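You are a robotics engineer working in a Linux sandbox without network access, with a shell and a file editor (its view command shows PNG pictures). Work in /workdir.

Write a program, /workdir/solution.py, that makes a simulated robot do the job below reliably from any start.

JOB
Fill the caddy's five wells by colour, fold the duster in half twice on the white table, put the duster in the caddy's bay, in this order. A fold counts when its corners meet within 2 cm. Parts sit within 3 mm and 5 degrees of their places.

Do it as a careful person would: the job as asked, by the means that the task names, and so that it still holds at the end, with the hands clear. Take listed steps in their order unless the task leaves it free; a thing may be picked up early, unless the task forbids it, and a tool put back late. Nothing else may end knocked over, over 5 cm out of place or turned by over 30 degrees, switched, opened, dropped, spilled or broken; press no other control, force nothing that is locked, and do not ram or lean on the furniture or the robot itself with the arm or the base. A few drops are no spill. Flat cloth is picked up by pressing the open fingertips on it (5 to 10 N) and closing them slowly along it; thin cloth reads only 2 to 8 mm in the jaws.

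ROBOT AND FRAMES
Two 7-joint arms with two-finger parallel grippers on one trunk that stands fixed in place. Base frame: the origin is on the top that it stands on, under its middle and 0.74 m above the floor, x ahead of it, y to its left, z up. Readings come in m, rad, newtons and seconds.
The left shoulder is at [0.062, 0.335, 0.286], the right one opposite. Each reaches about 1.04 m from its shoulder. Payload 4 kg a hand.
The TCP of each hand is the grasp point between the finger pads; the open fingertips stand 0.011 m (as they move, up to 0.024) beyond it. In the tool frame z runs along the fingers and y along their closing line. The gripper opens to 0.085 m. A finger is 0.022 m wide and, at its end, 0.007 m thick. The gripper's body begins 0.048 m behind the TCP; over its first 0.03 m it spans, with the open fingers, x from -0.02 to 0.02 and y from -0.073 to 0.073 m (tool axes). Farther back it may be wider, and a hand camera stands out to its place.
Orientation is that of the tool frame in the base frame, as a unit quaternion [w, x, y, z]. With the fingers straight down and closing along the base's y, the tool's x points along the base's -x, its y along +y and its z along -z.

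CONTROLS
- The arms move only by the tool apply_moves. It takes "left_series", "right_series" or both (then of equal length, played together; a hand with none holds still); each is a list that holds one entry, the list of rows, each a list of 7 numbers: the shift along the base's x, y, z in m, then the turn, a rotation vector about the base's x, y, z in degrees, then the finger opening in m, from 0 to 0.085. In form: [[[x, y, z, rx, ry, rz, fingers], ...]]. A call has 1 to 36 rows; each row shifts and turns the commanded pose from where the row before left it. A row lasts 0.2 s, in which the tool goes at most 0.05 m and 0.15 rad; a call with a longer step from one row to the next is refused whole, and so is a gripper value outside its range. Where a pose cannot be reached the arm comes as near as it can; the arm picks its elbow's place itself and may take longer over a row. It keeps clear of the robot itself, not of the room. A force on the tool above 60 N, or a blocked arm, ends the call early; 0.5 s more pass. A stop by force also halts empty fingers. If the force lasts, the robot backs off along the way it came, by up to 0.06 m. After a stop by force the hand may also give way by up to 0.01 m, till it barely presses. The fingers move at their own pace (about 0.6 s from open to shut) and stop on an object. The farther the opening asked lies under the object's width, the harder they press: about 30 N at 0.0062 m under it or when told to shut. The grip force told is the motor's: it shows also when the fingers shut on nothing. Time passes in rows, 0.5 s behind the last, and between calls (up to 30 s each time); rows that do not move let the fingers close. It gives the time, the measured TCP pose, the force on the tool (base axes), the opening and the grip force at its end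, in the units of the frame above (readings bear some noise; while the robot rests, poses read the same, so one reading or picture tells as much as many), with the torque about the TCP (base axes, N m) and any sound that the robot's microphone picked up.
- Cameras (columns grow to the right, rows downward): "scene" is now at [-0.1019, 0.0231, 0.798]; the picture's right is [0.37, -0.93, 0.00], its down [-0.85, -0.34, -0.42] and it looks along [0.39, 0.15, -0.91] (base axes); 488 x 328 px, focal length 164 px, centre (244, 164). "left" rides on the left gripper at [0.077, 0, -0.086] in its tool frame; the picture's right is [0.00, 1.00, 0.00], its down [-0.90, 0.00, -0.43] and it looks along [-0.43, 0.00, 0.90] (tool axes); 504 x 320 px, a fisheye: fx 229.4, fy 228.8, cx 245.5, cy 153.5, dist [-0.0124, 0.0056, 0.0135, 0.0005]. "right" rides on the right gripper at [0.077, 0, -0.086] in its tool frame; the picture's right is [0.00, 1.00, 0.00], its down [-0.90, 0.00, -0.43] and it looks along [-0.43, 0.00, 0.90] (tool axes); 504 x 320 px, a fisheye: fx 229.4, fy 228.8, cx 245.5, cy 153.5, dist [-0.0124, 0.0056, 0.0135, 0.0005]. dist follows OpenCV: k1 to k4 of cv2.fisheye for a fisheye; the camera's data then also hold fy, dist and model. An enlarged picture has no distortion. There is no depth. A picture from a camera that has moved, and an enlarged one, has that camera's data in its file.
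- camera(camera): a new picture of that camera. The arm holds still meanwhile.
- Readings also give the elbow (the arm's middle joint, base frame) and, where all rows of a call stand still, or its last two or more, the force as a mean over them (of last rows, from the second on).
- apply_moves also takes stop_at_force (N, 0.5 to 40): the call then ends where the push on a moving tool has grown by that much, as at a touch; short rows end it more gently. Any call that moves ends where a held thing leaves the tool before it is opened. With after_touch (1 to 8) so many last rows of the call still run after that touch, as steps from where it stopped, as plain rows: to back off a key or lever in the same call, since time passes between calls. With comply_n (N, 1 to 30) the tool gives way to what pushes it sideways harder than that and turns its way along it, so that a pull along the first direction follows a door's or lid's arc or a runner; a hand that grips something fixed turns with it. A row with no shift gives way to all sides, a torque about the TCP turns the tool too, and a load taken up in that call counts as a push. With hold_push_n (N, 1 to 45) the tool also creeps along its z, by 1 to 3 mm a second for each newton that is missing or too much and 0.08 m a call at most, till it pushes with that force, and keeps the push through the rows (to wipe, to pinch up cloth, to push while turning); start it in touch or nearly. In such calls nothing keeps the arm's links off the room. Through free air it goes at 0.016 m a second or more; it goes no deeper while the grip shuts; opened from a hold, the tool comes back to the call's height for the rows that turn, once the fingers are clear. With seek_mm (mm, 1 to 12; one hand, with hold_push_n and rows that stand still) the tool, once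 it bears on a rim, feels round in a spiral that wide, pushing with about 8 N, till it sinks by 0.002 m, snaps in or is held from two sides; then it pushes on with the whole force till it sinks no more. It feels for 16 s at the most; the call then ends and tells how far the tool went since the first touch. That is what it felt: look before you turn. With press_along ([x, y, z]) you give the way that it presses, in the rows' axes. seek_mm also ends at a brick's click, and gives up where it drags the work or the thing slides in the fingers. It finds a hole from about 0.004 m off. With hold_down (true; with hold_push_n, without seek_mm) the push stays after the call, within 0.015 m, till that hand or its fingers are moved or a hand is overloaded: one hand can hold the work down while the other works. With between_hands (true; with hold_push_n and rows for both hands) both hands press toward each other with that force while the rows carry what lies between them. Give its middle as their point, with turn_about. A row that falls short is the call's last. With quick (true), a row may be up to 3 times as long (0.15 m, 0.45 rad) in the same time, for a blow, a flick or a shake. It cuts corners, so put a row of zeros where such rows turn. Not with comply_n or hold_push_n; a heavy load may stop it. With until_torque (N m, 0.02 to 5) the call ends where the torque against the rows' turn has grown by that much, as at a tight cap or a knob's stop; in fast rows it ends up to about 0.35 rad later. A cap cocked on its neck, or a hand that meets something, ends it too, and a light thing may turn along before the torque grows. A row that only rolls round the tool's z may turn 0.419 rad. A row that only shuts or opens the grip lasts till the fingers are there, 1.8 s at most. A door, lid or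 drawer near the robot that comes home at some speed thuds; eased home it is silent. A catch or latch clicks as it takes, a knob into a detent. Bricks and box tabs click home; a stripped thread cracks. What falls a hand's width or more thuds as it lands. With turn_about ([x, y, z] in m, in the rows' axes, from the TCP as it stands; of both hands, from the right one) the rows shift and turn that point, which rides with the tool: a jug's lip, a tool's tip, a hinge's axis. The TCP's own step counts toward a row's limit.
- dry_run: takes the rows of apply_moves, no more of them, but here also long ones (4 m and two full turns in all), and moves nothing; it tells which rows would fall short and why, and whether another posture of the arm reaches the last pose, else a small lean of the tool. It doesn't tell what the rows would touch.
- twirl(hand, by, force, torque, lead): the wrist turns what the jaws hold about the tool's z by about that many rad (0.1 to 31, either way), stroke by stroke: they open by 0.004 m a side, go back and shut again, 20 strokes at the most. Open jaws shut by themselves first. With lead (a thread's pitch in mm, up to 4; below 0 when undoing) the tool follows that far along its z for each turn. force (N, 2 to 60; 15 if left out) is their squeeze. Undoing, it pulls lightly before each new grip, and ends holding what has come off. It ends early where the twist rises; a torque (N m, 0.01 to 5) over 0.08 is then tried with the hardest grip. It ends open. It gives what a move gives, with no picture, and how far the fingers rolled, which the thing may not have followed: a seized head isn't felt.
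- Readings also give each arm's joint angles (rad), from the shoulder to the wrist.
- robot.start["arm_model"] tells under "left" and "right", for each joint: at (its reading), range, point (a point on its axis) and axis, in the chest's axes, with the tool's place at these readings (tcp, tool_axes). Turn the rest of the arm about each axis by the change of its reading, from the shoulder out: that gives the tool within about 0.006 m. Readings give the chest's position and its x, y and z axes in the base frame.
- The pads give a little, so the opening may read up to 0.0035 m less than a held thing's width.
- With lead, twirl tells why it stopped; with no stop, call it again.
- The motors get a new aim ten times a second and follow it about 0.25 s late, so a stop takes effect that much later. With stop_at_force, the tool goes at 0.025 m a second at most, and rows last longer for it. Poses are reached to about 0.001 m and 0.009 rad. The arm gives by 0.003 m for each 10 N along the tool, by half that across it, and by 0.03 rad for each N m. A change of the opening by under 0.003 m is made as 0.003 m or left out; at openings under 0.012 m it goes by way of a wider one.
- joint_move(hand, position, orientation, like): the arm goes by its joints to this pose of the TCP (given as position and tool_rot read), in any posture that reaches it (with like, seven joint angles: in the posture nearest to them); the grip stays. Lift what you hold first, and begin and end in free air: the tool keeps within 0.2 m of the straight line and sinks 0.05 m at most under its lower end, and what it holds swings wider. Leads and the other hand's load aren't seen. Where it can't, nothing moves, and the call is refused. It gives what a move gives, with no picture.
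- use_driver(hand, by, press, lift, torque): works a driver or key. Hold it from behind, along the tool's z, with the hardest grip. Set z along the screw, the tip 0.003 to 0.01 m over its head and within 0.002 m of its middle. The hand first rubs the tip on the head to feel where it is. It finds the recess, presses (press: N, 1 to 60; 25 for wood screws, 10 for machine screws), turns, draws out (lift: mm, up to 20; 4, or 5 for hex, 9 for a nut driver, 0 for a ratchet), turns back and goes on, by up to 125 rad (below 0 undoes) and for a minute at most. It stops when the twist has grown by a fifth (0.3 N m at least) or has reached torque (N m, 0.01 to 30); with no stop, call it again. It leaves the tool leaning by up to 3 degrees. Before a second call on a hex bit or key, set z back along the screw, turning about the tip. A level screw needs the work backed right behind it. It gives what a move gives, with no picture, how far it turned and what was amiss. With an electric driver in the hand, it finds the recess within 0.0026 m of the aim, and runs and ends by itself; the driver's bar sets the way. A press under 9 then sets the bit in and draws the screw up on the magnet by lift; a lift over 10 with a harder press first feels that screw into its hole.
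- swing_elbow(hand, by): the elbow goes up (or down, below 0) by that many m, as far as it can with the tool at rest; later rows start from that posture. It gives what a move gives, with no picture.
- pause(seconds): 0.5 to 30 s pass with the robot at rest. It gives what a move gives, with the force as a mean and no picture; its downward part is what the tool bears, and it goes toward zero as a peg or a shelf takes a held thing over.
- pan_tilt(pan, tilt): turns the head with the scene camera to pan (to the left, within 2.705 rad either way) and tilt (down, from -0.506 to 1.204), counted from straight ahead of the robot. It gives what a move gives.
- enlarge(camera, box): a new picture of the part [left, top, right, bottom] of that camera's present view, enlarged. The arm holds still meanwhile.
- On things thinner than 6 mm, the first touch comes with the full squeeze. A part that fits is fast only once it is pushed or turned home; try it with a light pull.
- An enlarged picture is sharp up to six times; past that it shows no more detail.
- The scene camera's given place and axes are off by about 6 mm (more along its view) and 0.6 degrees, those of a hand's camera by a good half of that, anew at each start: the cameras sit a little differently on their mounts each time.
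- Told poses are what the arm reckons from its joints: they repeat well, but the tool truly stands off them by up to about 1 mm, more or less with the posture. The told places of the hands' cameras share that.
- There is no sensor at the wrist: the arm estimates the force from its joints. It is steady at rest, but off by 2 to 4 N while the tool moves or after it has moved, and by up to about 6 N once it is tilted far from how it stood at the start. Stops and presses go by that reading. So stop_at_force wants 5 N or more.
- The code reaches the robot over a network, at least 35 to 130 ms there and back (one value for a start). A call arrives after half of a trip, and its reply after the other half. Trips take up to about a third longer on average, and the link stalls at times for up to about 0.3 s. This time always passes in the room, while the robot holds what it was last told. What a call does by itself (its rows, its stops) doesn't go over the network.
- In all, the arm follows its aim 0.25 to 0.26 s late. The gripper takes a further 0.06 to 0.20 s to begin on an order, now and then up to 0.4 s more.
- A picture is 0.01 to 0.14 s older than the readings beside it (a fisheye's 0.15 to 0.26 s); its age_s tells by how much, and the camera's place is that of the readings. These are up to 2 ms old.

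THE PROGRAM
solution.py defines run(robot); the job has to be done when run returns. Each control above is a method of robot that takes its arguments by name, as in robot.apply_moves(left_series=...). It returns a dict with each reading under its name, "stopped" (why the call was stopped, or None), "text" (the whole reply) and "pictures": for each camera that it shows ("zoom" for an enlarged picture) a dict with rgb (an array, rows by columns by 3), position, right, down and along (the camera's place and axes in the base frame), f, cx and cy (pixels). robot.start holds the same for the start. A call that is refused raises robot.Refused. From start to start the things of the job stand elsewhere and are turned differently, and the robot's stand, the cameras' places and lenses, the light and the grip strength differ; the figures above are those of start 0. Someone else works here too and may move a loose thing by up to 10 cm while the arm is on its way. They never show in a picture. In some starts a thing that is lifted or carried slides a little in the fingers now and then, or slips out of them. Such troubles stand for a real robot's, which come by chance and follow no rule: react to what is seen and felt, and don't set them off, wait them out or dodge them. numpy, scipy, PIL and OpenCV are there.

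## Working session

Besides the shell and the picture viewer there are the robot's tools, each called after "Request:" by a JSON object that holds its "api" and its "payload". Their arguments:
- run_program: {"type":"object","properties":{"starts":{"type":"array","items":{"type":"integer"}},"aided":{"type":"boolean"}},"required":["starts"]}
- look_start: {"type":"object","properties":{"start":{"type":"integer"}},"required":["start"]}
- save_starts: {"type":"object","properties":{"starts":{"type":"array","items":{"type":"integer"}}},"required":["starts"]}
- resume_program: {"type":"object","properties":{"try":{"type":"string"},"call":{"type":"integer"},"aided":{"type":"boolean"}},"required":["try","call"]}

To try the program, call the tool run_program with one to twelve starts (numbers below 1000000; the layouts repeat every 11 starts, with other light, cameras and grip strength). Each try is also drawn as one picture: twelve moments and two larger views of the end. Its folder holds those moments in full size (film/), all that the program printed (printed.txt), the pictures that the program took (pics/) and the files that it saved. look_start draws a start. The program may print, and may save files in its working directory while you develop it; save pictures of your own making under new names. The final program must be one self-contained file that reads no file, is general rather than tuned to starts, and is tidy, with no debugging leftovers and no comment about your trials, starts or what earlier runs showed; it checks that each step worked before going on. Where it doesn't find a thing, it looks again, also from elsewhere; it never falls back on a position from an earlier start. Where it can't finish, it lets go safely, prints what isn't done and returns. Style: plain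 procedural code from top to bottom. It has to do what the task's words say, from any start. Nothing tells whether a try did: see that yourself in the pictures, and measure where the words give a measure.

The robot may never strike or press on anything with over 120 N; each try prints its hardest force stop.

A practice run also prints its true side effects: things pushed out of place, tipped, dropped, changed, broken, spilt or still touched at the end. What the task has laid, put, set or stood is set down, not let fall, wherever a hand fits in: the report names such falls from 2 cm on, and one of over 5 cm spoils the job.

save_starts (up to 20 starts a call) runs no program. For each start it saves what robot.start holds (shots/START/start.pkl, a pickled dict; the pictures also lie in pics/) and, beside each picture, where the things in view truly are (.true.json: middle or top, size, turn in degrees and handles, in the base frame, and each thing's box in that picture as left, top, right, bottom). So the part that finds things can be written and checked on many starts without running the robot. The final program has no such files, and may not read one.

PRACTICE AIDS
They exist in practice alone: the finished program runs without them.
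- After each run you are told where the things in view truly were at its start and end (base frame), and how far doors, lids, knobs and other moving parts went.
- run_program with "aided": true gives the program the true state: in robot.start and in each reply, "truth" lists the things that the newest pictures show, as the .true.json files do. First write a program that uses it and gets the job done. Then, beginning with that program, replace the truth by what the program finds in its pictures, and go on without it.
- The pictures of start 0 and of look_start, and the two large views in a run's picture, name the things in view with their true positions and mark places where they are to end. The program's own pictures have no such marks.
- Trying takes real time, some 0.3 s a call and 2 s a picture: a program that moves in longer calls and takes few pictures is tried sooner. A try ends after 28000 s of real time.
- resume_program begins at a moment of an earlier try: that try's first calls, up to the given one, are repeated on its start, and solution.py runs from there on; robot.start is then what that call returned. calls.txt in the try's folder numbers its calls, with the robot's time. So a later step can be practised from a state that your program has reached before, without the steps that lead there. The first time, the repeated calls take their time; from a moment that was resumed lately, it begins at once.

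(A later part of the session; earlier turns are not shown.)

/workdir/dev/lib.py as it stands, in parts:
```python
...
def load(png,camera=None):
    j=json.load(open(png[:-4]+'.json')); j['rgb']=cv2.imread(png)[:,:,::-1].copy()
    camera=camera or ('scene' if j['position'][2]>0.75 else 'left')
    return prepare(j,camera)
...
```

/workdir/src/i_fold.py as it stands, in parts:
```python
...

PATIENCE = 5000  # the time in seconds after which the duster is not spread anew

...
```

View /workdir/pics/m.png

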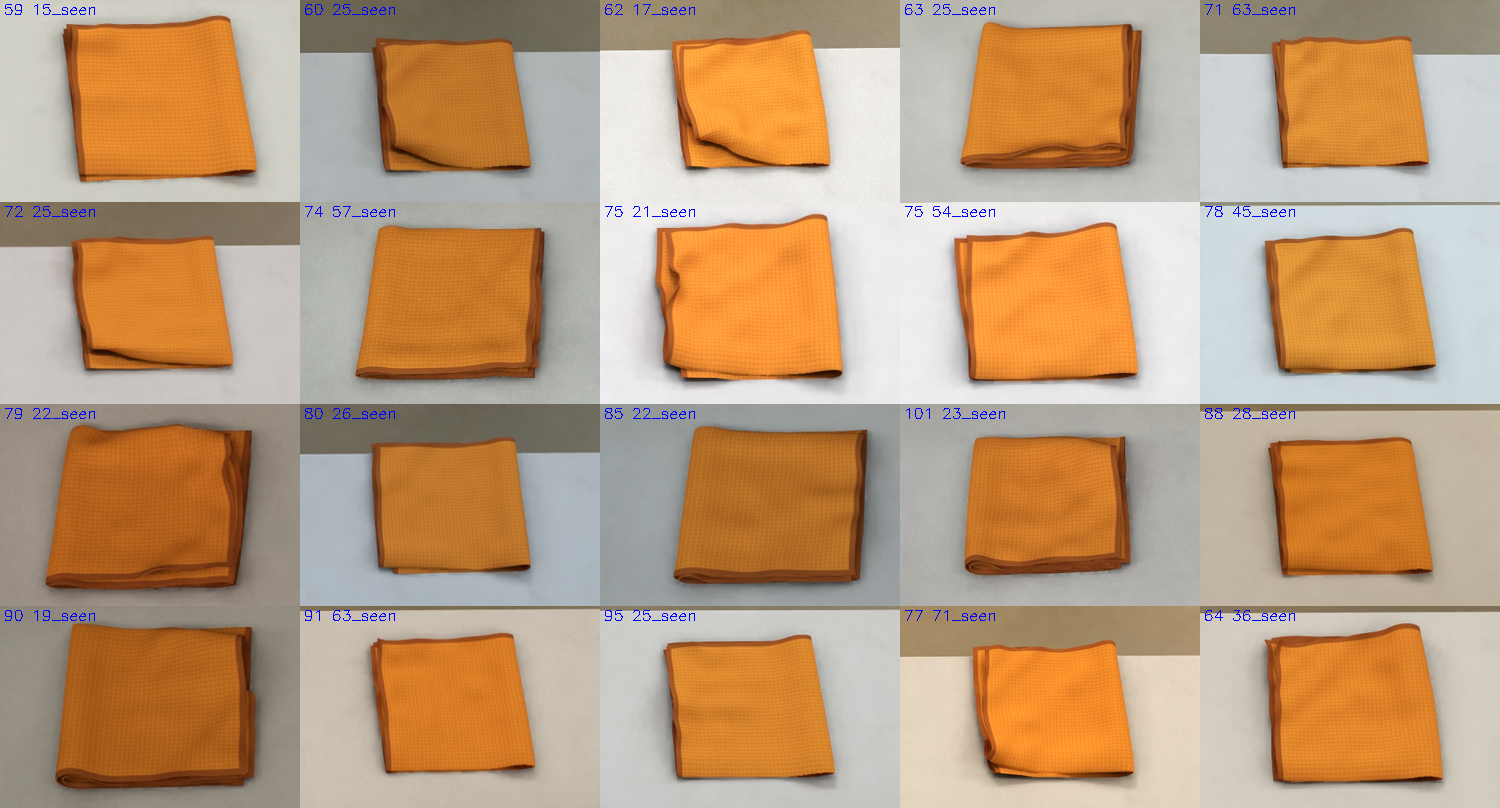

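```bash
cd /workdir; sed -i 's/PATIENCE = 5000/PATIENCE = 5400/' src/i_fold.py; echo 'def unwind(h): return True' >> dev/fake.py; timeout 100 python3 dev/q6.py 083_start44 083_start52 | grep "take\|fold\|slide \|Error" | cut -c1-100; python3 - <<'E'
import pickle,glob
ks=set()
for f in glob.glob('/workdir/runs/088_start93/at*.pkl')+['/workdir/runs/088_start93/wells.pkl']:
    S=pickle.load(open(f,'rb')); ks.add('time_s' in S['now'])
print(ks)
E
cat src/*.py > solution.py; python3 -m py_compile solution.py; python3 dev/lint.py | grep "UNDEF\|unused\|long"; grep -n "trace\|truth\|open(\|pickle\|print(" solution.py; cp solution.py dev/final_089.py; wc solution.py
```

```text
 fold1 6 0.3
 slide True 0.3
 fold2 right [[0.33, -0.526, 0.035, 0.0, -0.0, 55.0, 0.0], [0.33, -0.367, 0.165, 0.0, 0.0, 0.0, 0.0]
 slide True 0.3
take True
 slide True 1.0
take True
 fold1 12 0.4
 slide True 0.3
 fold2 left [[0.417, 0.476, 0.035, -0.0, 0.0, -55.0, 0.0], [0.417, 0.317, 0.165, -0.0, 0.0, 0.0, 0.0
 slide True 1.3
take True
 slide True 2.5
take True
{True}
unused top []
plan_first_fold unused {'grips'}
['_tool_rot', '_series', 'fall short', 'text', '_width', '_elbow', 'down', 'along', 'dist', 'cx', 'cy', 'zoom', 'initial_simplex', 'xatol', 'fatol', ' if keys else ', 'glue stick', 'oil bottle', 'nozzle tube', 'paste bottle', 'grease pot', 'lay', 'seek_mm', 'the duster was not found on the table', 'nearest', 'left the tool', 'it did not come to lie neatly', 'arm_model', 'point', 'chest position']
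long []
1677:    corners = four_corners(seen, hemmed=True) if share_open(seen) > 0.85 else []
1716:def share_open(seen):
2380:        S["shares"] = S["shares"] + [share_open(seen)] if span else []
2395:    runs, shares, ends = hem_runs(seen), S["shares"] + [share_open(seen)], ends_of(seen)
2414:def reopen(seen):
2798:        reopen(seen)
2888:        print(f"Not done: {', '.join(steps + ['the duster is not folded in the bay'])}. Why: {trouble}")
  2889  18300 143542 solution.py
```

Request:
{"api": "run_program", "payload": {"starts": [110,111,112,113,114,115,116,117,118,119,120,121], "aided": false}}

```text
start 110: the program ran to its end; ended at 2818 s after 2084 calls; force stops 0; side effects: none; picture: runs/089_start110/film.png
truly, at the start (base frame, m): glue stick middle [0.2, -0.156, 0.046], turned 148.0 degrees; oil bottle middle [0.321, -0.166, 0.044], turned 172.0 degrees; nozzle tube middle [0.341, 0.064, 0.031], turned -173.0 degrees; paste bottle middle [0.297, 0.059, 0.035], turned 175.0 degrees; grease pot middle [0.155, -0.233, 0.025], turned 61.0 degrees; duster middle [0.21, 0.152, 0.023], its own corners [[0.247, 0.157, 0.001], [0.182, 0.23, 0.001], [0.243, 0.175, 0.001], [0.152, 0.025, 0.001]], 18% lying open; white table top [0.09, 0.2, 0.0], turned -90.0 degrees; caddy's bay top [0.273, 0.525, 0.004], turned -90.0 degrees; care caddy middle [0.24, 0.525, 0.011], turned 90.0 degrees
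truly, at the end (base frame, m): glue stick middle [0.137, 0.437, 0.05], turned -51.0 degrees; duster middle [0.21, 0.152, 0.023], its own corners [[0.247, 0.157, 0.001], [0.182, 0.23, 0.001], [0.243, 0.175, 0.001], [0.152, 0.025, 0.001]], 18% lying open; white table top [0.09, 0.2, 0.0], turned -90.0 degrees; caddy's bay top [0.275, 0.523, 0.004], turned -90.0 degrees; care caddy middle [0.243, 0.523, 0.011], turned 90.0 degrees
Not done: the blue well is not filled, the duster is not folded in the bay. Why: the grease pot did not get into its well

start 111: the program ran to its end; ended at 1038 s after 651 calls; force stops 0; side effects: none; picture: runs/089_start111/film.png
truly, at the start (base frame, m): glue stick middle [0.164, -0.013, 0.046], turned -62.0 degrees; oil bottle middle [0.273, -0.199, 0.044], turned -73.0 degrees; nozzle tube middle [0.386, 0.027, 0.031], turned 91.0 degrees; paste bottle middle [0.239, -0.145, 0.035], turned 139.0 degrees; grease pot middle [0.345, -0.156, 0.025], turned 98.0 degrees; duster middle [0.313, 0.157, 0.023], its own corners [[0.365, 0.163, 0.001], [0.3, 0.26, 0.001], [0.365, 0.179, 0.041], [0.243, 0.056, 0.001]], 20% lying open; white table top [0.14, 0.2, 0.0], turned -90.0 degrees; caddy's bay top [0.322, 0.525, 0.004], turned -90.0 degrees; care caddy middle [0.29, 0.525, 0.011], turned 90.0 degrees
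truly, at the end (base frame, m): glue stick middle [0.185, 0.436, 0.05], turned 56.0 degrees; oil bottle middle [0.184, 0.479, 0.048], turned -79.0 degrees; nozzle tube middle [0.184, 0.52, 0.035], turned -102.0 degrees; paste bottle middle [0.183, 0.561, 0.039], turned -61.0 degrees; grease pot middle [0.183, 0.607, 0.029], turned -113.0 degrees; duster middle [0.325, 0.522, 0.01], its own corners [[0.406, 0.594, 0.012], [0.406, 0.584, 0.011], [0.402, 0.591, 0.005], [0.405, 0.588, 0.006]], 26% lying open; white table top [0.14, 0.2, 0.0], turned -90.0 degrees; caddy's bay top [0.322, 0.525, 0.004], turned -90.0 degrees; care caddy middle [0.289, 0.525, 0.011], turned 90.0 degrees

start 112: the program ran to its end; ended at 1472 s after 839 calls; force stops 0; side effects: none; picture: runs/089_start112/film.png
truly, at the start (base frame, m): glue stick middle [0.101, 0.189, 0.046], turned -61.0 degrees; oil bottle middle [0.393, -0.032, 0.044], turned 77.0 degrees; nozzle tube middle [0.083, 0.021, 0.031], turned 101.0 degrees; paste bottle middle [0.193, 0.009, 0.035], turned 27.0 degrees; grease pot middle [0.304, 0.18, 0.025], turned 8.0 degrees; duster middle [0.121, -0.193, 0.019], its own corners [[0.087, -0.216, 0.001], [0.179, -0.256, 0.001], [0.076, -0.241, 0.001], [0.1, -0.056, 0.001]], 21% lying open; white table top [0.26, -0.25, 0.0], turned 90.0 degrees; caddy's bay top [0.078, -0.575, 0.004], turned 90.0 degrees; leaflet middle [0.429, -0.343, 0.133], turned -80.0 degrees; care caddy middle [0.11, -0.575, 0.011], turned -90.0 degrees
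truly, at the end (base frame, m): glue stick middle [0.215, -0.488, 0.05], turned 72.0 degrees; oil bottle middle [0.214, -0.531, 0.048], turned -26.0 degrees; nozzle tube middle [0.215, -0.572, 0.035], turned -2.0 degrees; paste bottle middle [0.214, -0.613, 0.039], turned -146.0 degrees; grease pot middle [0.214, -0.659, 0.029], turned 10.0 degrees; duster middle [0.078, -0.577, 0.011], its own corners [[0.148, -0.634, 0.018], [0.155, -0.631, 0.015], [0.154, -0.643, 0.009], [0.155, -0.631, 0.006]], 25% lying open; white table top [0.26, -0.25, 0.0], turned 90.0 degrees; caddy's bay top [0.077, -0.575, 0.004], turned 90.0 degrees; care caddy middle [0.11, -0.575, 0.011], turned -90.0 degrees; leaflet middle [0.429, -0.343, 0.133], turned -80.0 degrees

start 113: the program ran to its end; ended at 739 s after 417 calls; force stops 0; side effects: none; picture: runs/089_start113/film.png
truly, at the start (base frame, m): glue stick middle [0.175, -0.187, 0.046], turned -120.0 degrees; oil bottle middle [0.348, -0.262, 0.044], turned -55.0 degrees; nozzle tube middle [0.2, -0.097, 0.031], turned 152.0 degrees; paste bottle middle [0.142, -0.119, 0.035], turned 180.0 degrees; grease pot middle [0.17, -0.031, 0.025], turned -135.0 degrees; duster middle [0.239, 0.192, 0.022], its own corners [[0.286, 0.185, 0.001], [0.235, 0.277, 0.001], [0.283, 0.231, 0.066], [0.191, 0.05, 0.001]], 20% lying open; white table top [0.09, 0.2, 0.0], turned -90.0 degrees; caddy's bay top [0.273, 0.525, 0.004], turned -90.0 degrees; care caddy middle [0.24, 0.525, 0.011], turned 90.0 degrees
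truly, at the end (base frame, m): glue stick middle [0.135, 0.442, 0.05], turned 47.0 degrees; oil bottle middle [0.136, 0.485, 0.048], turned 11.0 degrees; nozzle tube middle [0.136, 0.527, 0.035], turned 180.0 degrees; paste bottle middle [0.138, 0.566, 0.039], turned -10.0 degrees; grease pot middle [0.137, 0.613, 0.029], turned 30.0 degrees; duster middle [0.275, 0.518, 0.009], its own corners [[0.351, 0.59, 0.015], [0.356, 0.583, 0.007], [0.357, 0.586, 0.005], [0.349, 0.581, 0.02]], 26% lying open; white table top [0.09, 0.2, 0.0], turned -90.0 degrees; caddy's bay top [0.274, 0.528, 0.004], turned -91.0 degrees; care caddy middle [0.241, 0.528, 0.011], turned 89.0 degrees

start 114: the program ran to its end; ended at 658 s after 392 calls; force stops 0; side effects: none; picture: runs/089_start114/film.png
truly, at the start (base frame, m): glue stick middle [0.225, -0.04, 0.046], turned -166.0 degrees; oil bottle middle [0.364, 0.069, 0.044], turned -101.0 degrees; nozzle tube middle [0.066, -0.2, 0.031], turned 100.0 degrees; paste bottle middle [0.392, -0.232, 0.035], turned -137.0 degrees; grease pot middle [0.186, 0.043, 0.025], turned 23.0 degrees; duster middle [0.295, 0.25, 0.021], its own corners [[0.33, 0.265, 0.001], [0.254, 0.355, 0.001], [0.351, 0.279, 0.001], [0.233, 0.133, 0.001]], 24% lying open; white table top [0.14, 0.25, 0.0], turned -90.0 degrees; caddy's bay top [0.323, 0.575, 0.004], turned -90.0 degrees; care caddy middle [0.29, 0.575, 0.011], turned 90.0 degrees
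truly, at the end (base frame, m): glue stick middle [0.185, 0.489, 0.05], turned -11.0 degrees; oil bottle middle [0.185, 0.533, 0.048], turned 32.0 degrees; nozzle tube middle [0.185, 0.575, 0.035], turned 160.0 degrees; paste bottle middle [0.185, 0.615, 0.039], turned -62.0 degrees; grease pot middle [0.186, 0.661, 0.029], turned 179.0 degrees; duster middle [0.326, 0.577, 0.009], its own corners [[0.401, 0.646, 0.021], [0.396, 0.637, 0.014], [0.406, 0.64, 0.013], [0.399, 0.648, 0.013]], 26% lying open; white table top [0.14, 0.25, 0.0], turned -90.0 degrees; caddy's bay top [0.323, 0.576, 0.004], turned -90.0 degrees; care caddy middle [0.29, 0.576, 0.011], turned 90.0 degrees

start 115: the program ran to its end; ended at 1172 s after 1015 calls; force stops 0; side effects: ck oil on the floor; picture: runs/089_start115/film.png
truly, at the start (base frame, m): glue stick middle [0.399, -0.113, 0.046], turned 24.0 degrees; oil bottle middle [0.136, -0.067, 0.044], turned 113.0 degrees; nozzle tube middle [0.057, -0.186, 0.031], turned -156.0 degrees; paste bottle middle [0.291, -0.051, 0.035], turned 125.0 degrees; grease pot middle [0.36, -0.196, 0.025], turned 2.0 degrees; duster middle [0.194, 0.183, 0.02], its own corners [[0.241, 0.183, 0.001], [0.206, 0.267, 0.001], [0.252, 0.182, 0.009], [0.159, 0.054, 0.001]], 22% lying open; white table top [0.09, 0.2, 0.0], turned -90.0 degrees; caddy's bay top [0.273, 0.525, 0.004], turned -90.0 degrees; care caddy middle [0.24, 0.525, 0.011], turned 90.0 degrees
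truly, at the end (base frame, m): glue stick middle [0.135, 0.434, 0.05], turned 124.0 degrees; oil bottle middle [1.011, 0.484, -0.726], turned 27.0 degrees; nozzle tube middle [0.057, -0.186, 0.031], turned -156.0 degrees; paste bottle middle [0.291, -0.051, 0.035], turned 125.0 degrees; grease pot middle [0.36, -0.196, 0.025], turned 2.0 degrees; duster middle [0.194, 0.183, 0.02], its own corners [[0.241, 0.183, 0.001], [0.206, 0.267, 0.001], [0.252, 0.182, 0.009], [0.159, 0.054, 0.001]], 22% lying open; white table top [0.09, 0.2, 0.0], turned -90.0 degrees; caddy's bay top [0.272, 0.524, 0.004], turned -90.0 degrees; care caddy middle [0.24, 0.524, 0.011], turned 90.0 degrees
Not done: the yellow well is not filled, the green well is not filled, the red well is not filled, the blue well is not filled, the duster is not folded in the bay. Why: the oil bottle did not get into its well

start 116: the program ran to its end; ended at 2446 s after 1157 calls; force stops 0; side effects: none; picture: runs/089_start116/film.png
truly, at the start (base frame, m): glue stick middle [0.192, -0.19, 0.046], turned -105.0 degrees; oil bottle middle [0.142, -0.022, 0.044], turned 65.0 degrees; nozzle tube middle [0.192, -0.247, 0.031], turned 102.0 degrees; paste bottle middle [0.303, -0.017, 0.035], turned 100.0 degrees; grease pot middle [0.247, -0.221, 0.025], turned -171.0 degrees; duster middle [0.189, 0.199, 0.027], its own corners [[0.253, 0.183, 0.004], [0.197, 0.267, 0.001], [0.245, 0.222, 0.059], [0.17, 0.071, 0.001]], 21% lying open; white table top [0.09, 0.2, 0.0], turned -90.0 degrees; caddy's bay top [0.273, 0.525, 0.004], turned -90.0 degrees; care caddy middle [0.24, 0.525, 0.011], turned 90.0 degrees
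truly, at the end (base frame, m): glue stick middle [0.133, 0.439, 0.05], turned -76.0 degrees; oil bottle middle [0.133, 0.482, 0.048], turned -127.0 degrees; nozzle tube middle [0.133, 0.524, 0.035], turned 178.0 degrees; paste bottle middle [0.133, 0.564, 0.039], turned -115.0 degrees; grease pot middle [0.133, 0.609, 0.029], turned -11.0 degrees; duster middle [0.271, 0.534, 0.009], its own corners [[0.342, 0.606, 0.005], [0.344, 0.605, 0.013], [0.35, 0.609, 0.008], [0.344, 0.601, 0.008]], 27% lying open; white table top [0.09, 0.2, 0.0], turned -90.0 degrees; caddy's bay top [0.271, 0.526, 0.004], turned -90.0 degrees; care caddy middle [0.239, 0.526, 0.011], turned 90.0 degrees

start 117: the program ran to its end; ended at 1345 s after 736 calls; force stops 0; side effects: none; picture: runs/089_start117/film.png
truly, at the start (base frame, m): glue stick middle [0.264, -0.217, 0.046], turned 178.0 degrees; oil bottle middle [0.276, -0.042, 0.044], turned 107.0 degrees; nozzle tube middle [0.12, -0.145, 0.031], turned 101.0 degrees; paste bottle middle [0.344, -0.031, 0.035], turned 20.0 degrees; grease pot middle [0.243, -0.106, 0.025], turned -117.0 degrees; duster middle [0.244, 0.222, 0.019], its own corners [[0.285, 0.235, 0.001], [0.192, 0.279, 0.001], [0.274, 0.278, 0.025], [0.281, 0.085, 0.001]], 21% lying open; white table top [0.09, 0.2, 0.0], turned -90.0 degrees; caddy's bay top [0.272, 0.525, 0.004], turned -90.0 degrees; care caddy middle [0.24, 0.525, 0.011], turned 90.0 degrees
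truly, at the end (base frame, m): glue stick middle [0.13, 0.441, 0.05], turned -81.0 degrees; oil bottle middle [0.13, 0.485, 0.048], turned 168.0 degrees; nozzle tube middle [0.13, 0.527, 0.035], turned -102.0 degrees; paste bottle middle [0.131, 0.567, 0.039], turned 147.0 degrees; grease pot middle [0.131, 0.612, 0.029], turned 99.0 degrees; duster middle [0.271, 0.535, 0.008], its own corners [[0.348, 0.603, 0.016], [0.34, 0.593, 0.005], [0.348, 0.602, 0.019], [0.346, 0.601, 0.017]], 26% lying open; white table top [0.09, 0.2, 0.0], turned -90.0 degrees; caddy's bay top [0.269, 0.528, 0.004], turned -91.0 degrees; care caddy middle [0.236, 0.528, 0.011], turned 89.0 degrees

start 118: the program ran to its end; ended at 5194 s after 2414 calls; force stops 0; side effects: none; picture: runs/089_start118/film.png
truly, at the start (base frame, m): glue stick middle [0.052, 0.071, 0.046], turned -71.0 degrees; oil bottle middle [0.038, -0.105, 0.044], turned -138.0 degrees; nozzle tube middle [0.018, 0.173, 0.031], turned 85.0 degrees; paste bottle middle [0.144, 0.093, 0.035], turned 139.0 degrees; grease pot middle [0.166, 0.221, 0.025], turned -125.0 degrees; duster middle [0.181, -0.198, 0.018], its own corners [[0.146, -0.193, 0.001], [0.191, -0.289, 0.001], [0.112, -0.189, 0.016], [0.256, -0.068, 0.001]], 21% lying open; white table top [0.26, -0.25, 0.0], turned 90.0 degrees; caddy's bay top [0.078, -0.575, 0.004], turned 90.0 degrees; leaflet middle [0.414, -0.447, 0.133], turned -83.0 degrees; care caddy middle [0.11, -0.575, 0.011], turned -90.0 degrees
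truly, at the end (base frame, m): paste bottle middle [0.215, -0.614, 0.039], turned 123.0 degrees; grease pot middle [0.215, -0.66, 0.029], turned -146.0 degrees; duster middle [0.317, -0.011, 0.007], its own corners [[0.229, -0.117, 0.005], [0.431, -0.051, 0.001], [0.442, 0.106, 0.003], [0.147, 0.079, 0.014]], 71% lying open; white table top [0.26, -0.25, 0.0], turned 90.0 degrees; caddy's bay top [0.078, -0.576, 0.004], turned 90.0 degrees
Not done: the duster is not folded in the bay. Why: the left arm can't get out of the way

start 119: the program ran to its end; ended at 2656 s after 1289 calls; force stops 0; side effects: none; picture: runs/089_start119/film.png
truly, at the start (base frame, m): glue stick middle [0.407, 0.006, 0.046], turned 58.0 degrees; oil bottle middle [0.279, 0.029, 0.044], turned 135.0 degrees; nozzle tube middle [0.089, 0.097, 0.031], turned -44.0 degrees; paste bottle middle [0.116, -0.143, 0.035], turned -83.0 degrees; grease pot middle [0.224, -0.139, 0.025], turned -49.0 degrees; duster middle [0.305, 0.26, 0.019], its own corners [[0.35, 0.271, 0.001], [0.277, 0.361, 0.001], [0.365, 0.286, 0.018], [0.252, 0.136, 0.001]], 22% lying open; white table top [0.14, 0.3, 0.0], turned -90.0 degrees; caddy's bay top [0.323, 0.625, 0.004], turned -90.0 degrees; care caddy middle [0.29, 0.625, 0.011], turned 90.0 degrees
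truly, at the end (base frame, m): glue stick middle [0.184, 0.543, 0.05], turned -170.0 degrees; oil bottle middle [0.184, 0.586, 0.048], turned -81.0 degrees; nozzle tube middle [0.184, 0.628, 0.035], turned 55.0 degrees; paste bottle middle [0.185, 0.668, 0.039], turned 78.0 degrees; grease pot middle [0.185, 0.714, 0.029], turned 104.0 degrees; duster middle [0.313, 0.612, 0.009], its own corners [[0.386, 0.686, 0.005], [0.381, 0.681, 0.021], [0.382, 0.69, 0.014], [0.389, 0.683, 0.006]], 26% lying open; white table top [0.14, 0.3, 0.0], turned -90.0 degrees; caddy's bay top [0.322, 0.628, 0.004], turned -91.0 degrees; care caddy middle [0.29, 0.629, 0.011], turned 89.0 degrees; leaflet middle [-0.057, 0.617, 0.133], turned 103.0 degrees

start 120: the program ran to its end; ended at 2750 s after 1359 calls; force stops 0; side effects: none; picture: runs/089_start120/film.png
truly, at the start (base frame, m): glue stick middle [0.096, 0.21, 0.046], turned -122.0 degrees; oil bottle middle [0.022, 0.089, 0.044], turned -69.0 degrees; nozzle tube middle [0.336, 0.059, 0.031], turned -142.0 degrees; paste bottle middle [0.186, 0.105, 0.035], turned 133.0 degrees; grease pot middle [0.304, -0.061, 0.025], turned -121.0 degrees; duster middle [0.165, -0.214, 0.019], its own corners [[0.135, -0.237, 0.001], [0.222, -0.288, 0.001], [0.116, -0.268, 0.001], [0.118, -0.106, 0.001]], 21% lying open; white table top [0.26, -0.25, 0.0], turned 90.0 degrees; caddy's bay top [0.078, -0.575, 0.004], turned 90.0 degrees; leaflet middle [0.411, -0.468, 0.133], turned -82.0 degrees
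truly, at the end (base frame, m): glue stick middle [0.216, -0.487, 0.05], turned -147.0 degrees; oil bottle middle [0.215, -0.531, 0.048], turned 136.0 degrees; nozzle tube middle [0.215, -0.572, 0.035], turned -150.0 degrees; paste bottle middle [0.215, -0.613, 0.039], turned 120.0 degrees; grease pot middle [0.216, -0.657, 0.029], turned -124.0 degrees; duster middle [0.08, -0.577, 0.009], its own corners [[0.152, -0.649, 0.012], [0.148, -0.659, 0.007], [0.151, -0.656, 0.007], [0.152, -0.65, 0.009]], 27% lying open; white table top [0.26, -0.25, 0.0], turned 90.0 degrees; caddy's bay top [0.078, -0.575, 0.004], turned 90.0 degrees; leaflet middle [0.411, -0.468, 0.133], turned -82.0 degrees; care caddy middle [0.11, -0.575, 0.011], turned -90.0 degrees

start 121: the program ran to its end; ended at 739 s after 415 calls; force stops 0; side effects: none; picture: runs/089_start121/film.png
truly, at the start (base frame, m): glue stick middle [0.2, -0.156, 0.046], turned 148.0 degrees; oil bottle middle [0.321, -0.166, 0.044], turned 172.0 degrees; nozzle tube middle [0.341, 0.064, 0.031], turned -173.0 degrees; paste bottle middle [0.297, 0.059, 0.035], turned 175.0 degrees; grease pot middle [0.155, -0.233, 0.025], turned 61.0 degrees; duster middle [0.21, 0.152, 0.023], its own corners [[0.247, 0.157, 0.001], [0.182, 0.23, 0.001], [0.243, 0.175, 0.001], [0.152, 0.025, 0.001]], 18% lying open; white table top [0.09, 0.2, 0.0], turned -90.0 degrees; caddy's bay top [0.273, 0.525, 0.004], turned -90.0 degrees; care caddy middle [0.24, 0.525, 0.011], turned 90.0 degrees
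truly, at the end (base frame, m): glue stick middle [0.136, 0.443, 0.05], turned -51.0 degrees; oil bottle middle [0.136, 0.485, 0.048], turned -36.0 degrees; nozzle tube middle [0.137, 0.529, 0.035], turned -84.0 degrees; paste bottle middle [0.137, 0.567, 0.039], turned -47.0 degrees; grease pot middle [0.139, 0.615, 0.029], turned 111.0 degrees; duster middle [0.276, 0.526, 0.009], its own corners [[0.352, 0.602, 0.007], [0.359, 0.585, 0.007], [0.357, 0.587, 0.005], [0.346, 0.599, 0.017]], 25% lying open; white table top [0.09, 0.2, 0.0], turned -90.0 degrees; caddy's bay top [0.274, 0.529, 0.004], turned -91.0 degrees; care caddy middle [0.242, 0.529, 0.011], turned 89.0 degrees
```

```bash
cd /workdir; python3 - <<'E'
import numpy as np
from scipy.spatial.distance import pdist
C={111:[[0.406, 0.594, 0.012], [0.406, 0.584, 0.011], [0.402, 0.591, 0.005], [0.405, 0.588, 0.006]],
112:[[0.148, -0.634, 0.018], [0.155, -0.631, 0.015], [0.154, -0.643, 0.009], [0.155, -0.631, 0.006]],
113:[[0.351, 0.59, 0.015], [0.356, 0.583, 0.007], [0.357, 0.586, 0.005], [0.349, 0.581, 0.02]],
114:[[0.401, 0.646, 0.021], [0.396, 0.637, 0.014], [0.406, 0.64, 0.013], [0.399, 0.648, 0.013]],
116:[[0.342, 0.606, 0.005], [0.344, 0.605, 0.013], [0.35, 0.609, 0.008], [0.344, 0.601, 0.008]],
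117:[[0.348, 0.603, 0.016], [0.34, 0.593, 0.005], [0.348, 0.602, 0.019], [0.346, 0.601, 0.017]],
119:[[0.386, 0.686, 0.005], [0.381, 0.681, 0.021], [0.382, 0.69, 0.014], [0.389, 0.683, 0.006]],
120:[[0.152, -0.649, 0.012], [0.148, -0.659, 0.007], [0.151, -0.656, 0.007], [0.152, -0.65, 0.009]],
121:[[0.352, 0.602, 0.007], [0.359, 0.585, 0.007], [0.357, 0.587, 0.005], [0.346, 0.599, 0.017]]}
for k,c in C.items(): print(k,round(pdist(c).max()*1000,1))
E
ls runs/089_start110 runs/089_start110/pics | head -20; ls runs/089_start110/pics | wc -l; sed -n '1,5p' runs/089_start110/calls.txt | cut -c1-200; echo; tail -32 runs/089_start118/calls.txt | cut -c1-260
```

```text
111 10.0
112 14.2
113 17.7
114 12.4
116 10.0
117 18.5
119 17.5
120 11.9
121 21.6
runs/089_start110:
calls.txt
film
film.png
pics
printed.txt
solution.py

runs/089_start110/pics:
000_left.json
000_left.png
000_right.json
000_right.png
000_scene.json
000_scene.png
012_scene.json
012_scene.png
013_zoom.json
013_zoom.png
014_left.json
1074
1 1.1 s apply_moves
2 2.7 s apply_moves
3 2.8 s dry_run
4 6.2 s apply_moves
5 7.3 s apply_moves

2382 5131.8 s dry_run
2383 5136.8 s apply_moves
2384 5136.8 s enlarge
2385 5136.9 s enlarge
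2386 5142.6 s dry_run
2387 5148.8 s apply_moves
2388 5148.9 s enlarge
2389 5151.7 s apply_moves
2390 5152.4 s apply_moves
2391 5153.7 s apply_moves
2392 5154.7 s apply_moves
2393 5156.8 s apply_moves
2394 5157.9 s pause
2395 5163.7 s apply_moves
2396 5164.8 s pause
2397 5171.9 s apply_moves
2398 5173.0 s pause
2399 5173.8 s apply_moves
2400 5175.4 s apply_moves
2401 5176.9 s apply_moves
2402 5178.3 s apply_moves
2403 5183.3 s apply_moves
2404 5184.4 s apply_moves
2405 5186.8 s apply_moves
2406 5187.9 s apply_moves
2407 5189.1 s apply_moves
2408 5189.9 s apply_moves
2409 5191.1 s pause
2410 5191.9 s apply_moves
2411 5192.6 s apply_moves
2412 5193.4 s apply_moves
2413 5194.2 s apply_moves
```

View /workdir/runs/089_start110/film.png

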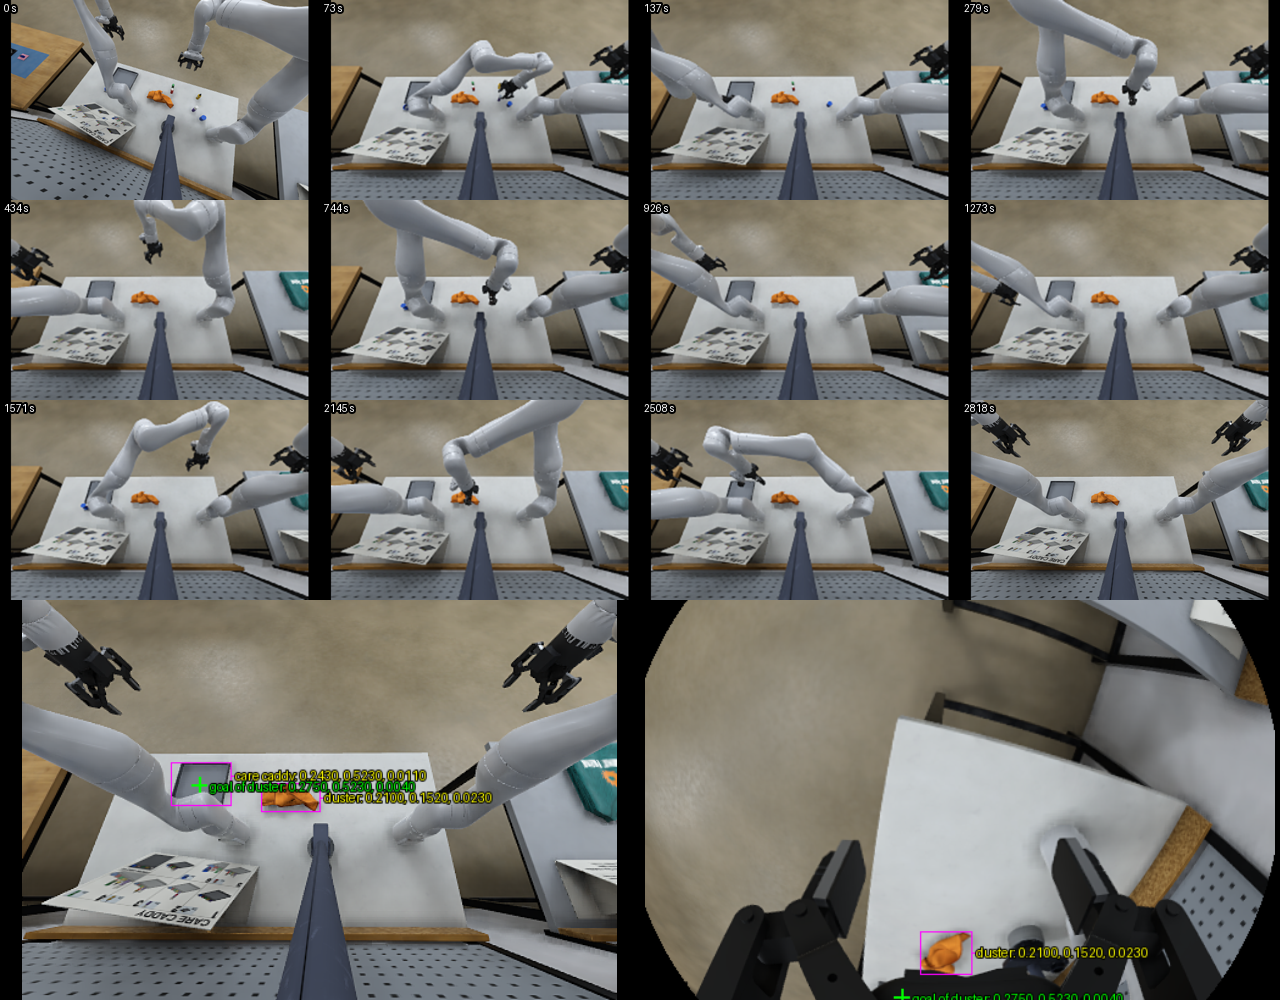

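View /workdir/runs/089_start118/film.png

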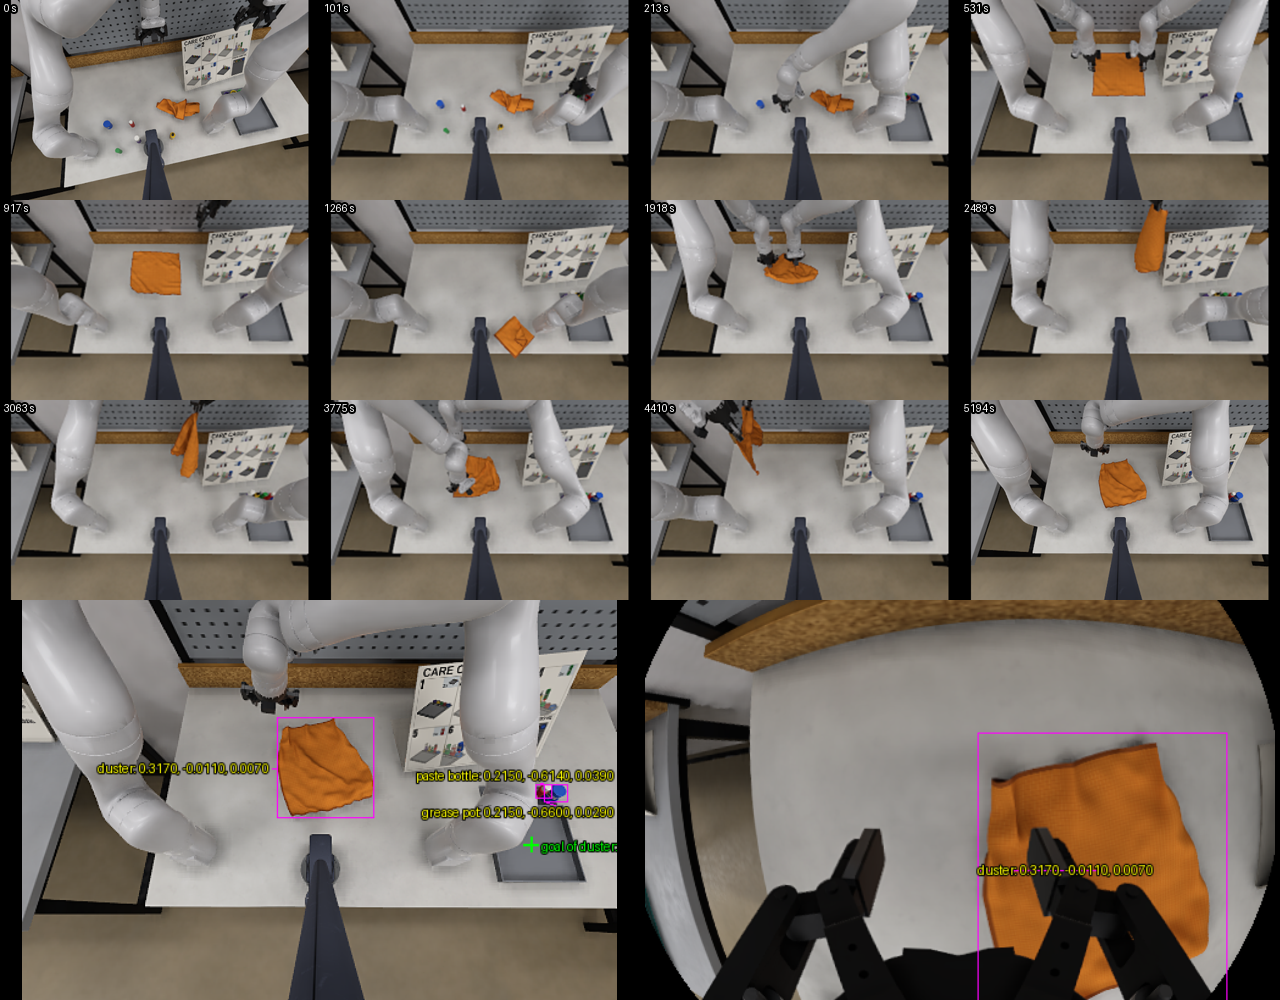

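```bash
cd /workdir; awk '$2>270 && $2<350' runs/089_start110/calls.txt | awk '{printf "%s:%s:%s ",$1,$2,$4}'; echo; ls runs/089_start110/pics/*.png | sed 's/.*\///' | awk -F_ '$1>150 && $1<290' | tr '\n' ' '; echo; cat runs/089_start110/pics/$(ls runs/089_start110/pics | grep left.json | sed -n 20p) | head -c 700; echo;  ls runs/089_start115/pics/*.png | sed 's/.*\///' | sort -n | head -70 | tr '\n' ' '; echo; awk '$2>85 && $2<170' runs/089_start115/calls.txt | awk '{printf "%s:%s:%s ",$1,$2,$4}'
```

```text
199:271.1:swing_elbow 200:271.2:dry_run 201:273.7:apply_moves 202:273.9:enlarge 203:274.1:dry_run 204:279.3:apply_moves 205:280.4:pause 206:280.6:camera 207:280.7:dry_run 208:286.1:apply_moves 209:287.3:pause 210:287.4:camera 211:287.6:dry_run 212:290.7:apply_moves 213:291.8:pause 214:292.0:camera 215:292.1:dry_run 216:295.4:apply_moves 217:296.5:pause 218:296.6:camera 219:296.9:dry_run 220:299.9:apply_moves 221:301.0:pause 222:301.1:camera 223:301.3:dry_run 224:305.1:apply_moves 225:306.2:pause 226:306.4:camera 227:306.8:dry_run 228:310.0:apply_moves 229:311.1:pause 230:311.2:camera 231:313.4:swing_elbow 232:313.5:dry_run 233:319.7:apply_moves 234:319.8:dry_run 235:325.0:apply_moves 236:326.1:pause 237:326.3:camera 238:326.5:dry_run 239:329.6:apply_moves 240:330.8:pause 241:330.9:camera 242:331.1:dry_run 243:335.9:apply_moves 244:337.0:pause 245:337.1:camera 246:337.4:dry_run 247:340.3:apply_moves 248:341.4:pause 249:341.6:camera 250:341.7:dry_run 251:345.3:apply_moves 252:346.4:pause 253:346.6:camera 254:347.2:dry_run 
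151_zoom.png 152_zoom.png 156_left.png 157_zoom.png 162_zoom.png 170_zoom.png 171_zoom.png 178_zoom.png 179_zoom.png 184_left.png 185_zoom.png 189_zoom.png 198_zoom.png 199_zoom.png 209_zoom.png 213_left.png 217_left.png 222_left.png 226_left.png 227_zoom.png 228_zoom.png 232_zoom.png 237_left.png 241_left.png 245_left.png 250_left.png 254_left.png 258_left.png 263_left.png 270_right.png 275_right.png 279_right.png 283_right.png 287_right.png 
{"position": [0.1774, 0.752, 0.2309], "right": [0.9649, -0.2627, -0.0005], "down": [-0.1934, -0.7118, 0.6753], "along": [-0.1778, -0.6514, -0.7376], "f": 229.4, "cx": 245.5, "cy": 153.5, "fy": 228.8, "dist": [-0.0124, 0.0056, 0.0135, 0.0005], "model": "fisheye", "age_s": 0.236}
000_left.png 000_right.png 000_scene.png 012_scene.png 013_zoom.png 014_left.png 019_zoom.png 024_zoom.png 028_zoom.png 029_zoom.png 035_zoom.png 036_zoom.png 037_zoom.png 038_zoom.png 039_zoom.png 047_zoom.png 048_zoom.png 049_zoom.png 050_zoom.png 051_zoom.png 055_zoom.png 056_zoom.png 057_zoom.png 058_zoom.png 059_zoom.png 063_right.png 071_left.png 072_zoom.png 077_zoom.png 086_zoom.png 087_zoom.png 098_zoom.png 099_zoom.png 104_left.png 105_zoom.png 110_zoom.png 118_zoom.png 119_zoom.png 127_left.png 132_left.png 133_zoom.png 137_left.png 138_zoom.png 143_left.png 144_zoom.png 156_zoom.png 165_left.png 166_zoom.png 170_zoom.png 180_left.png 185_left.png 186_zoom.png 190_zoom.png 198_zoom.png 199_zoom.png 205_zoom.png 213_left.png 214_zoom.png 219_zoom.png 226_zoom.png 227_zoom.png 235_left.png 239_left.png 240_zoom.png 245_left.png 246_zoom.png 250_left.png 251_zoom.png 262_zoom.png 271_left.png 
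70:88.7:apply_moves 71:89.8:pause 72:89.9:enlarge 73:90.0:enlarge 74:91.5:apply_moves 75:92.2:apply_moves 76:93.0:apply_moves 77:93.8:apply_moves 78:96.0:apply_moves 79:97.1:apply_moves 80:98.1:apply_moves 81:99.2:pause 82:99.2:enlarge 83:99.4:enlarge 84:99.6:dry_run 85:105.3:apply_moves 86:106.4:pause 87:106.4:camera 88:106.6:enlarge 89:107.6:apply_moves 90:112.0:apply_moves 91:113.0:pause 92:113.1:enlarge 93:114.8:apply_moves 94:115.8:pause 95:116.8:apply_moves 96:117.3:dry_run 97:124.7:apply_moves 98:125.8:pause 99:125.8:enlarge 100:125.9:enlarge 101:126.9:apply_moves 102:127.5:dry_run 103:131.7:apply_moves 104:132.8:pause 105:134.7:apply_moves 106:136.8:pause 107:136.9:camera 108:137.3:dry_run 109:139.4:apply_moves 110:140.5:pause 111:140.6:camera 112:140.8:enlarge 113:140.9:dry_run 114:144.1:apply_moves 115:145.2:pause 116:145.2:camera 117:145.4:enlarge 118:145.6:dry_run 119:149.2:apply_moves 120:150.4:pause 121:150.5:camera 122:150.7:enlarge 123:151.7:apply_moves 124:156.1:apply_moves 125:157.1:pause 126:158.7:apply_moves 127:159.8:pause 128:161.2:apply_moves 129:161.7:dry_run 130:167.0:apply_moves 131:168.1:pause 132:168.2:enlarge 133:169.4:apply_moves 
```

```bash
cd /workdir; cat > dev/mq.py <<'E'
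import sys,glob,cv2,numpy as np
d=sys.argv[1]; ims=[]
for k in sys.argv[2].split(','):
    f=glob.glob('/workdir/runs/%s/pics/%03d_*.png'%(d,int(k)))[0]; im=cv2.imread(f); s=min(372/im.shape[1],280/im.shape[0]); im=cv2.resize(im,None,fx=s,fy=s)
    c=np.zeros((280,372,3),np.uint8); c[:im.shape[0],:im.shape[1]]=im; cv2.putText(c,k,(3,14),0,0.5,(0,0,255),1); ims.append(c)
while len(ims)%4: ims.append(ims[0]*0)
cv2.imwrite(sys.argv[3],np.vstack([np.hstack(ims[i:i+4]) for i in range(0,len(ims),4)]))
E
python3 dev/mq.py 089_start110 184,185,189,198,199,209,213,217,222,226,227,228 pics/m.png; awk '$2>225 && $2<275' runs/089_start110/calls.txt | awk '{printf "%s:%s:%s ",$1,$2,$4}'; ls runs/089_start115/pics/*.png | sed 's/.*\///' | sort -n | sed -n 70,100p | tr '\n' ' '; awk '$2>170 && $2<330' runs/089_start115/calls.txt | awk '{printf "%s:%s:%s ",$1,int($2),substr($4,1,3)}'
```

```text
168:228.6:apply_moves 169:233.8:apply_moves 170:234.9:pause 171:235.1:enlarge 172:235.3:enlarge 173:236.4:apply_moves 174:237.9:apply_moves 175:239.2:apply_moves 176:250.5:apply_moves 177:251.8:apply_moves 178:252.6:apply_moves 179:253.7:pause 180:253.9:enlarge 181:254.1:dry_run 182:256.7:apply_moves 183:257.9:pause 184:258.0:camera 185:258.2:dry_run 186:261.5:apply_moves 187:262.6:pause 188:262.7:camera 189:262.9:dry_run 190:264.9:apply_moves 191:266.1:pause 192:266.2:camera 193:266.4:dry_run 194:267.6:apply_moves 195:268.7:pause 196:268.8:camera 197:269.3:enlarge 198:269.5:enlarge 199:271.1:swing_elbow 200:271.2:dry_run 201:273.7:apply_moves 202:273.9:enlarge 203:274.1:dry_run 271_left.png 272_zoom.png 276_zoom.png 285_zoom.png 286_zoom.png 291_zoom.png 300_left.png 301_zoom.png 305_zoom.png 313_zoom.png 314_zoom.png 321_left.png 325_left.png 326_zoom.png 330_left.png 331_zoom.png 343_left.png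 344_zoom.png 348_left.png 349_zoom.png 354_left.png 355_zoom.png 367_zoom.png 375_left.png 376_zoom.png 377_left.png 381_left.png 382_zoom.png 386_left.png 387_zoom.png 392_left.png 134:170:app 135:171:app 136:173:app 137:173:dry 138:175:app 139:177:pau 140:177:cam 141:177:enl 142:178:app 143:181:app 144:182:pau 145:182:enl 146:184:app 147:185:pau 148:186:app 149:187:dry 150:189:app 151:190:pau 152:192:app 153:194:pau 154:194:cam 155:194:dry 156:195:app 157:197:pau 158:197:cam 159:197:enl 160:198:app 161:201:app 162:202:pau 163:202:enl 164:204:app 165:205:pau 166:206:app 167:207:dry 168:213:app 169:214:pau 170:214:enl 171:214:enl 172:215:app 173:216:dry 174:221:app 175:222:pau 176:222:enl 177:224:app 178:226:app 179:227:app 180:228:app 181:228:dry 182:229:app 183:230:pau 184:230:cam 185:230:enl 186:231:app 187:236:app 188:237:pau 189:237:enl 190:238:app 191:239:pau 192:240:app 193:241:dry 194:245:app 195:246:pau 196:246:enl 197:247:enl 198:248:app 199:248:dry 200:252:app 201:253:pau 202:255:app 203:257:pau 204:257:cam 205:257:dry 206:259:app 207:260:pau 208:260:cam 209:261:enl 210:261:dry 211:264:app 212:265:pau 213:265:cam 214:265:enl 215:265:dry 216:268:app 217:269:pau 218:269:cam 219:269:enl 220:270:app 221:275:app 222:276:pau 223:277:app 224:278:pau 225:280:app 226:280:dry 227:287:app 228:288:pau 229:288:enl 230:289:app 231:290:app 232:291:app 233:293:app 234:293:dry 235:296:app 236:297:pau 237:297:cam 238:297:enl 239:298:app 240:301:app 241:303:pau 242:303:enl 243:304:app 244:305:pau 245:306:app 246:307:dry 247:312:app 248:317:app 249:318:pau 250:318:enl 251:318:enl 252:319:app 253:320:dry 254:324:app 255:325:pau 256:326:enl 257:327:app 258:329:app 
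```

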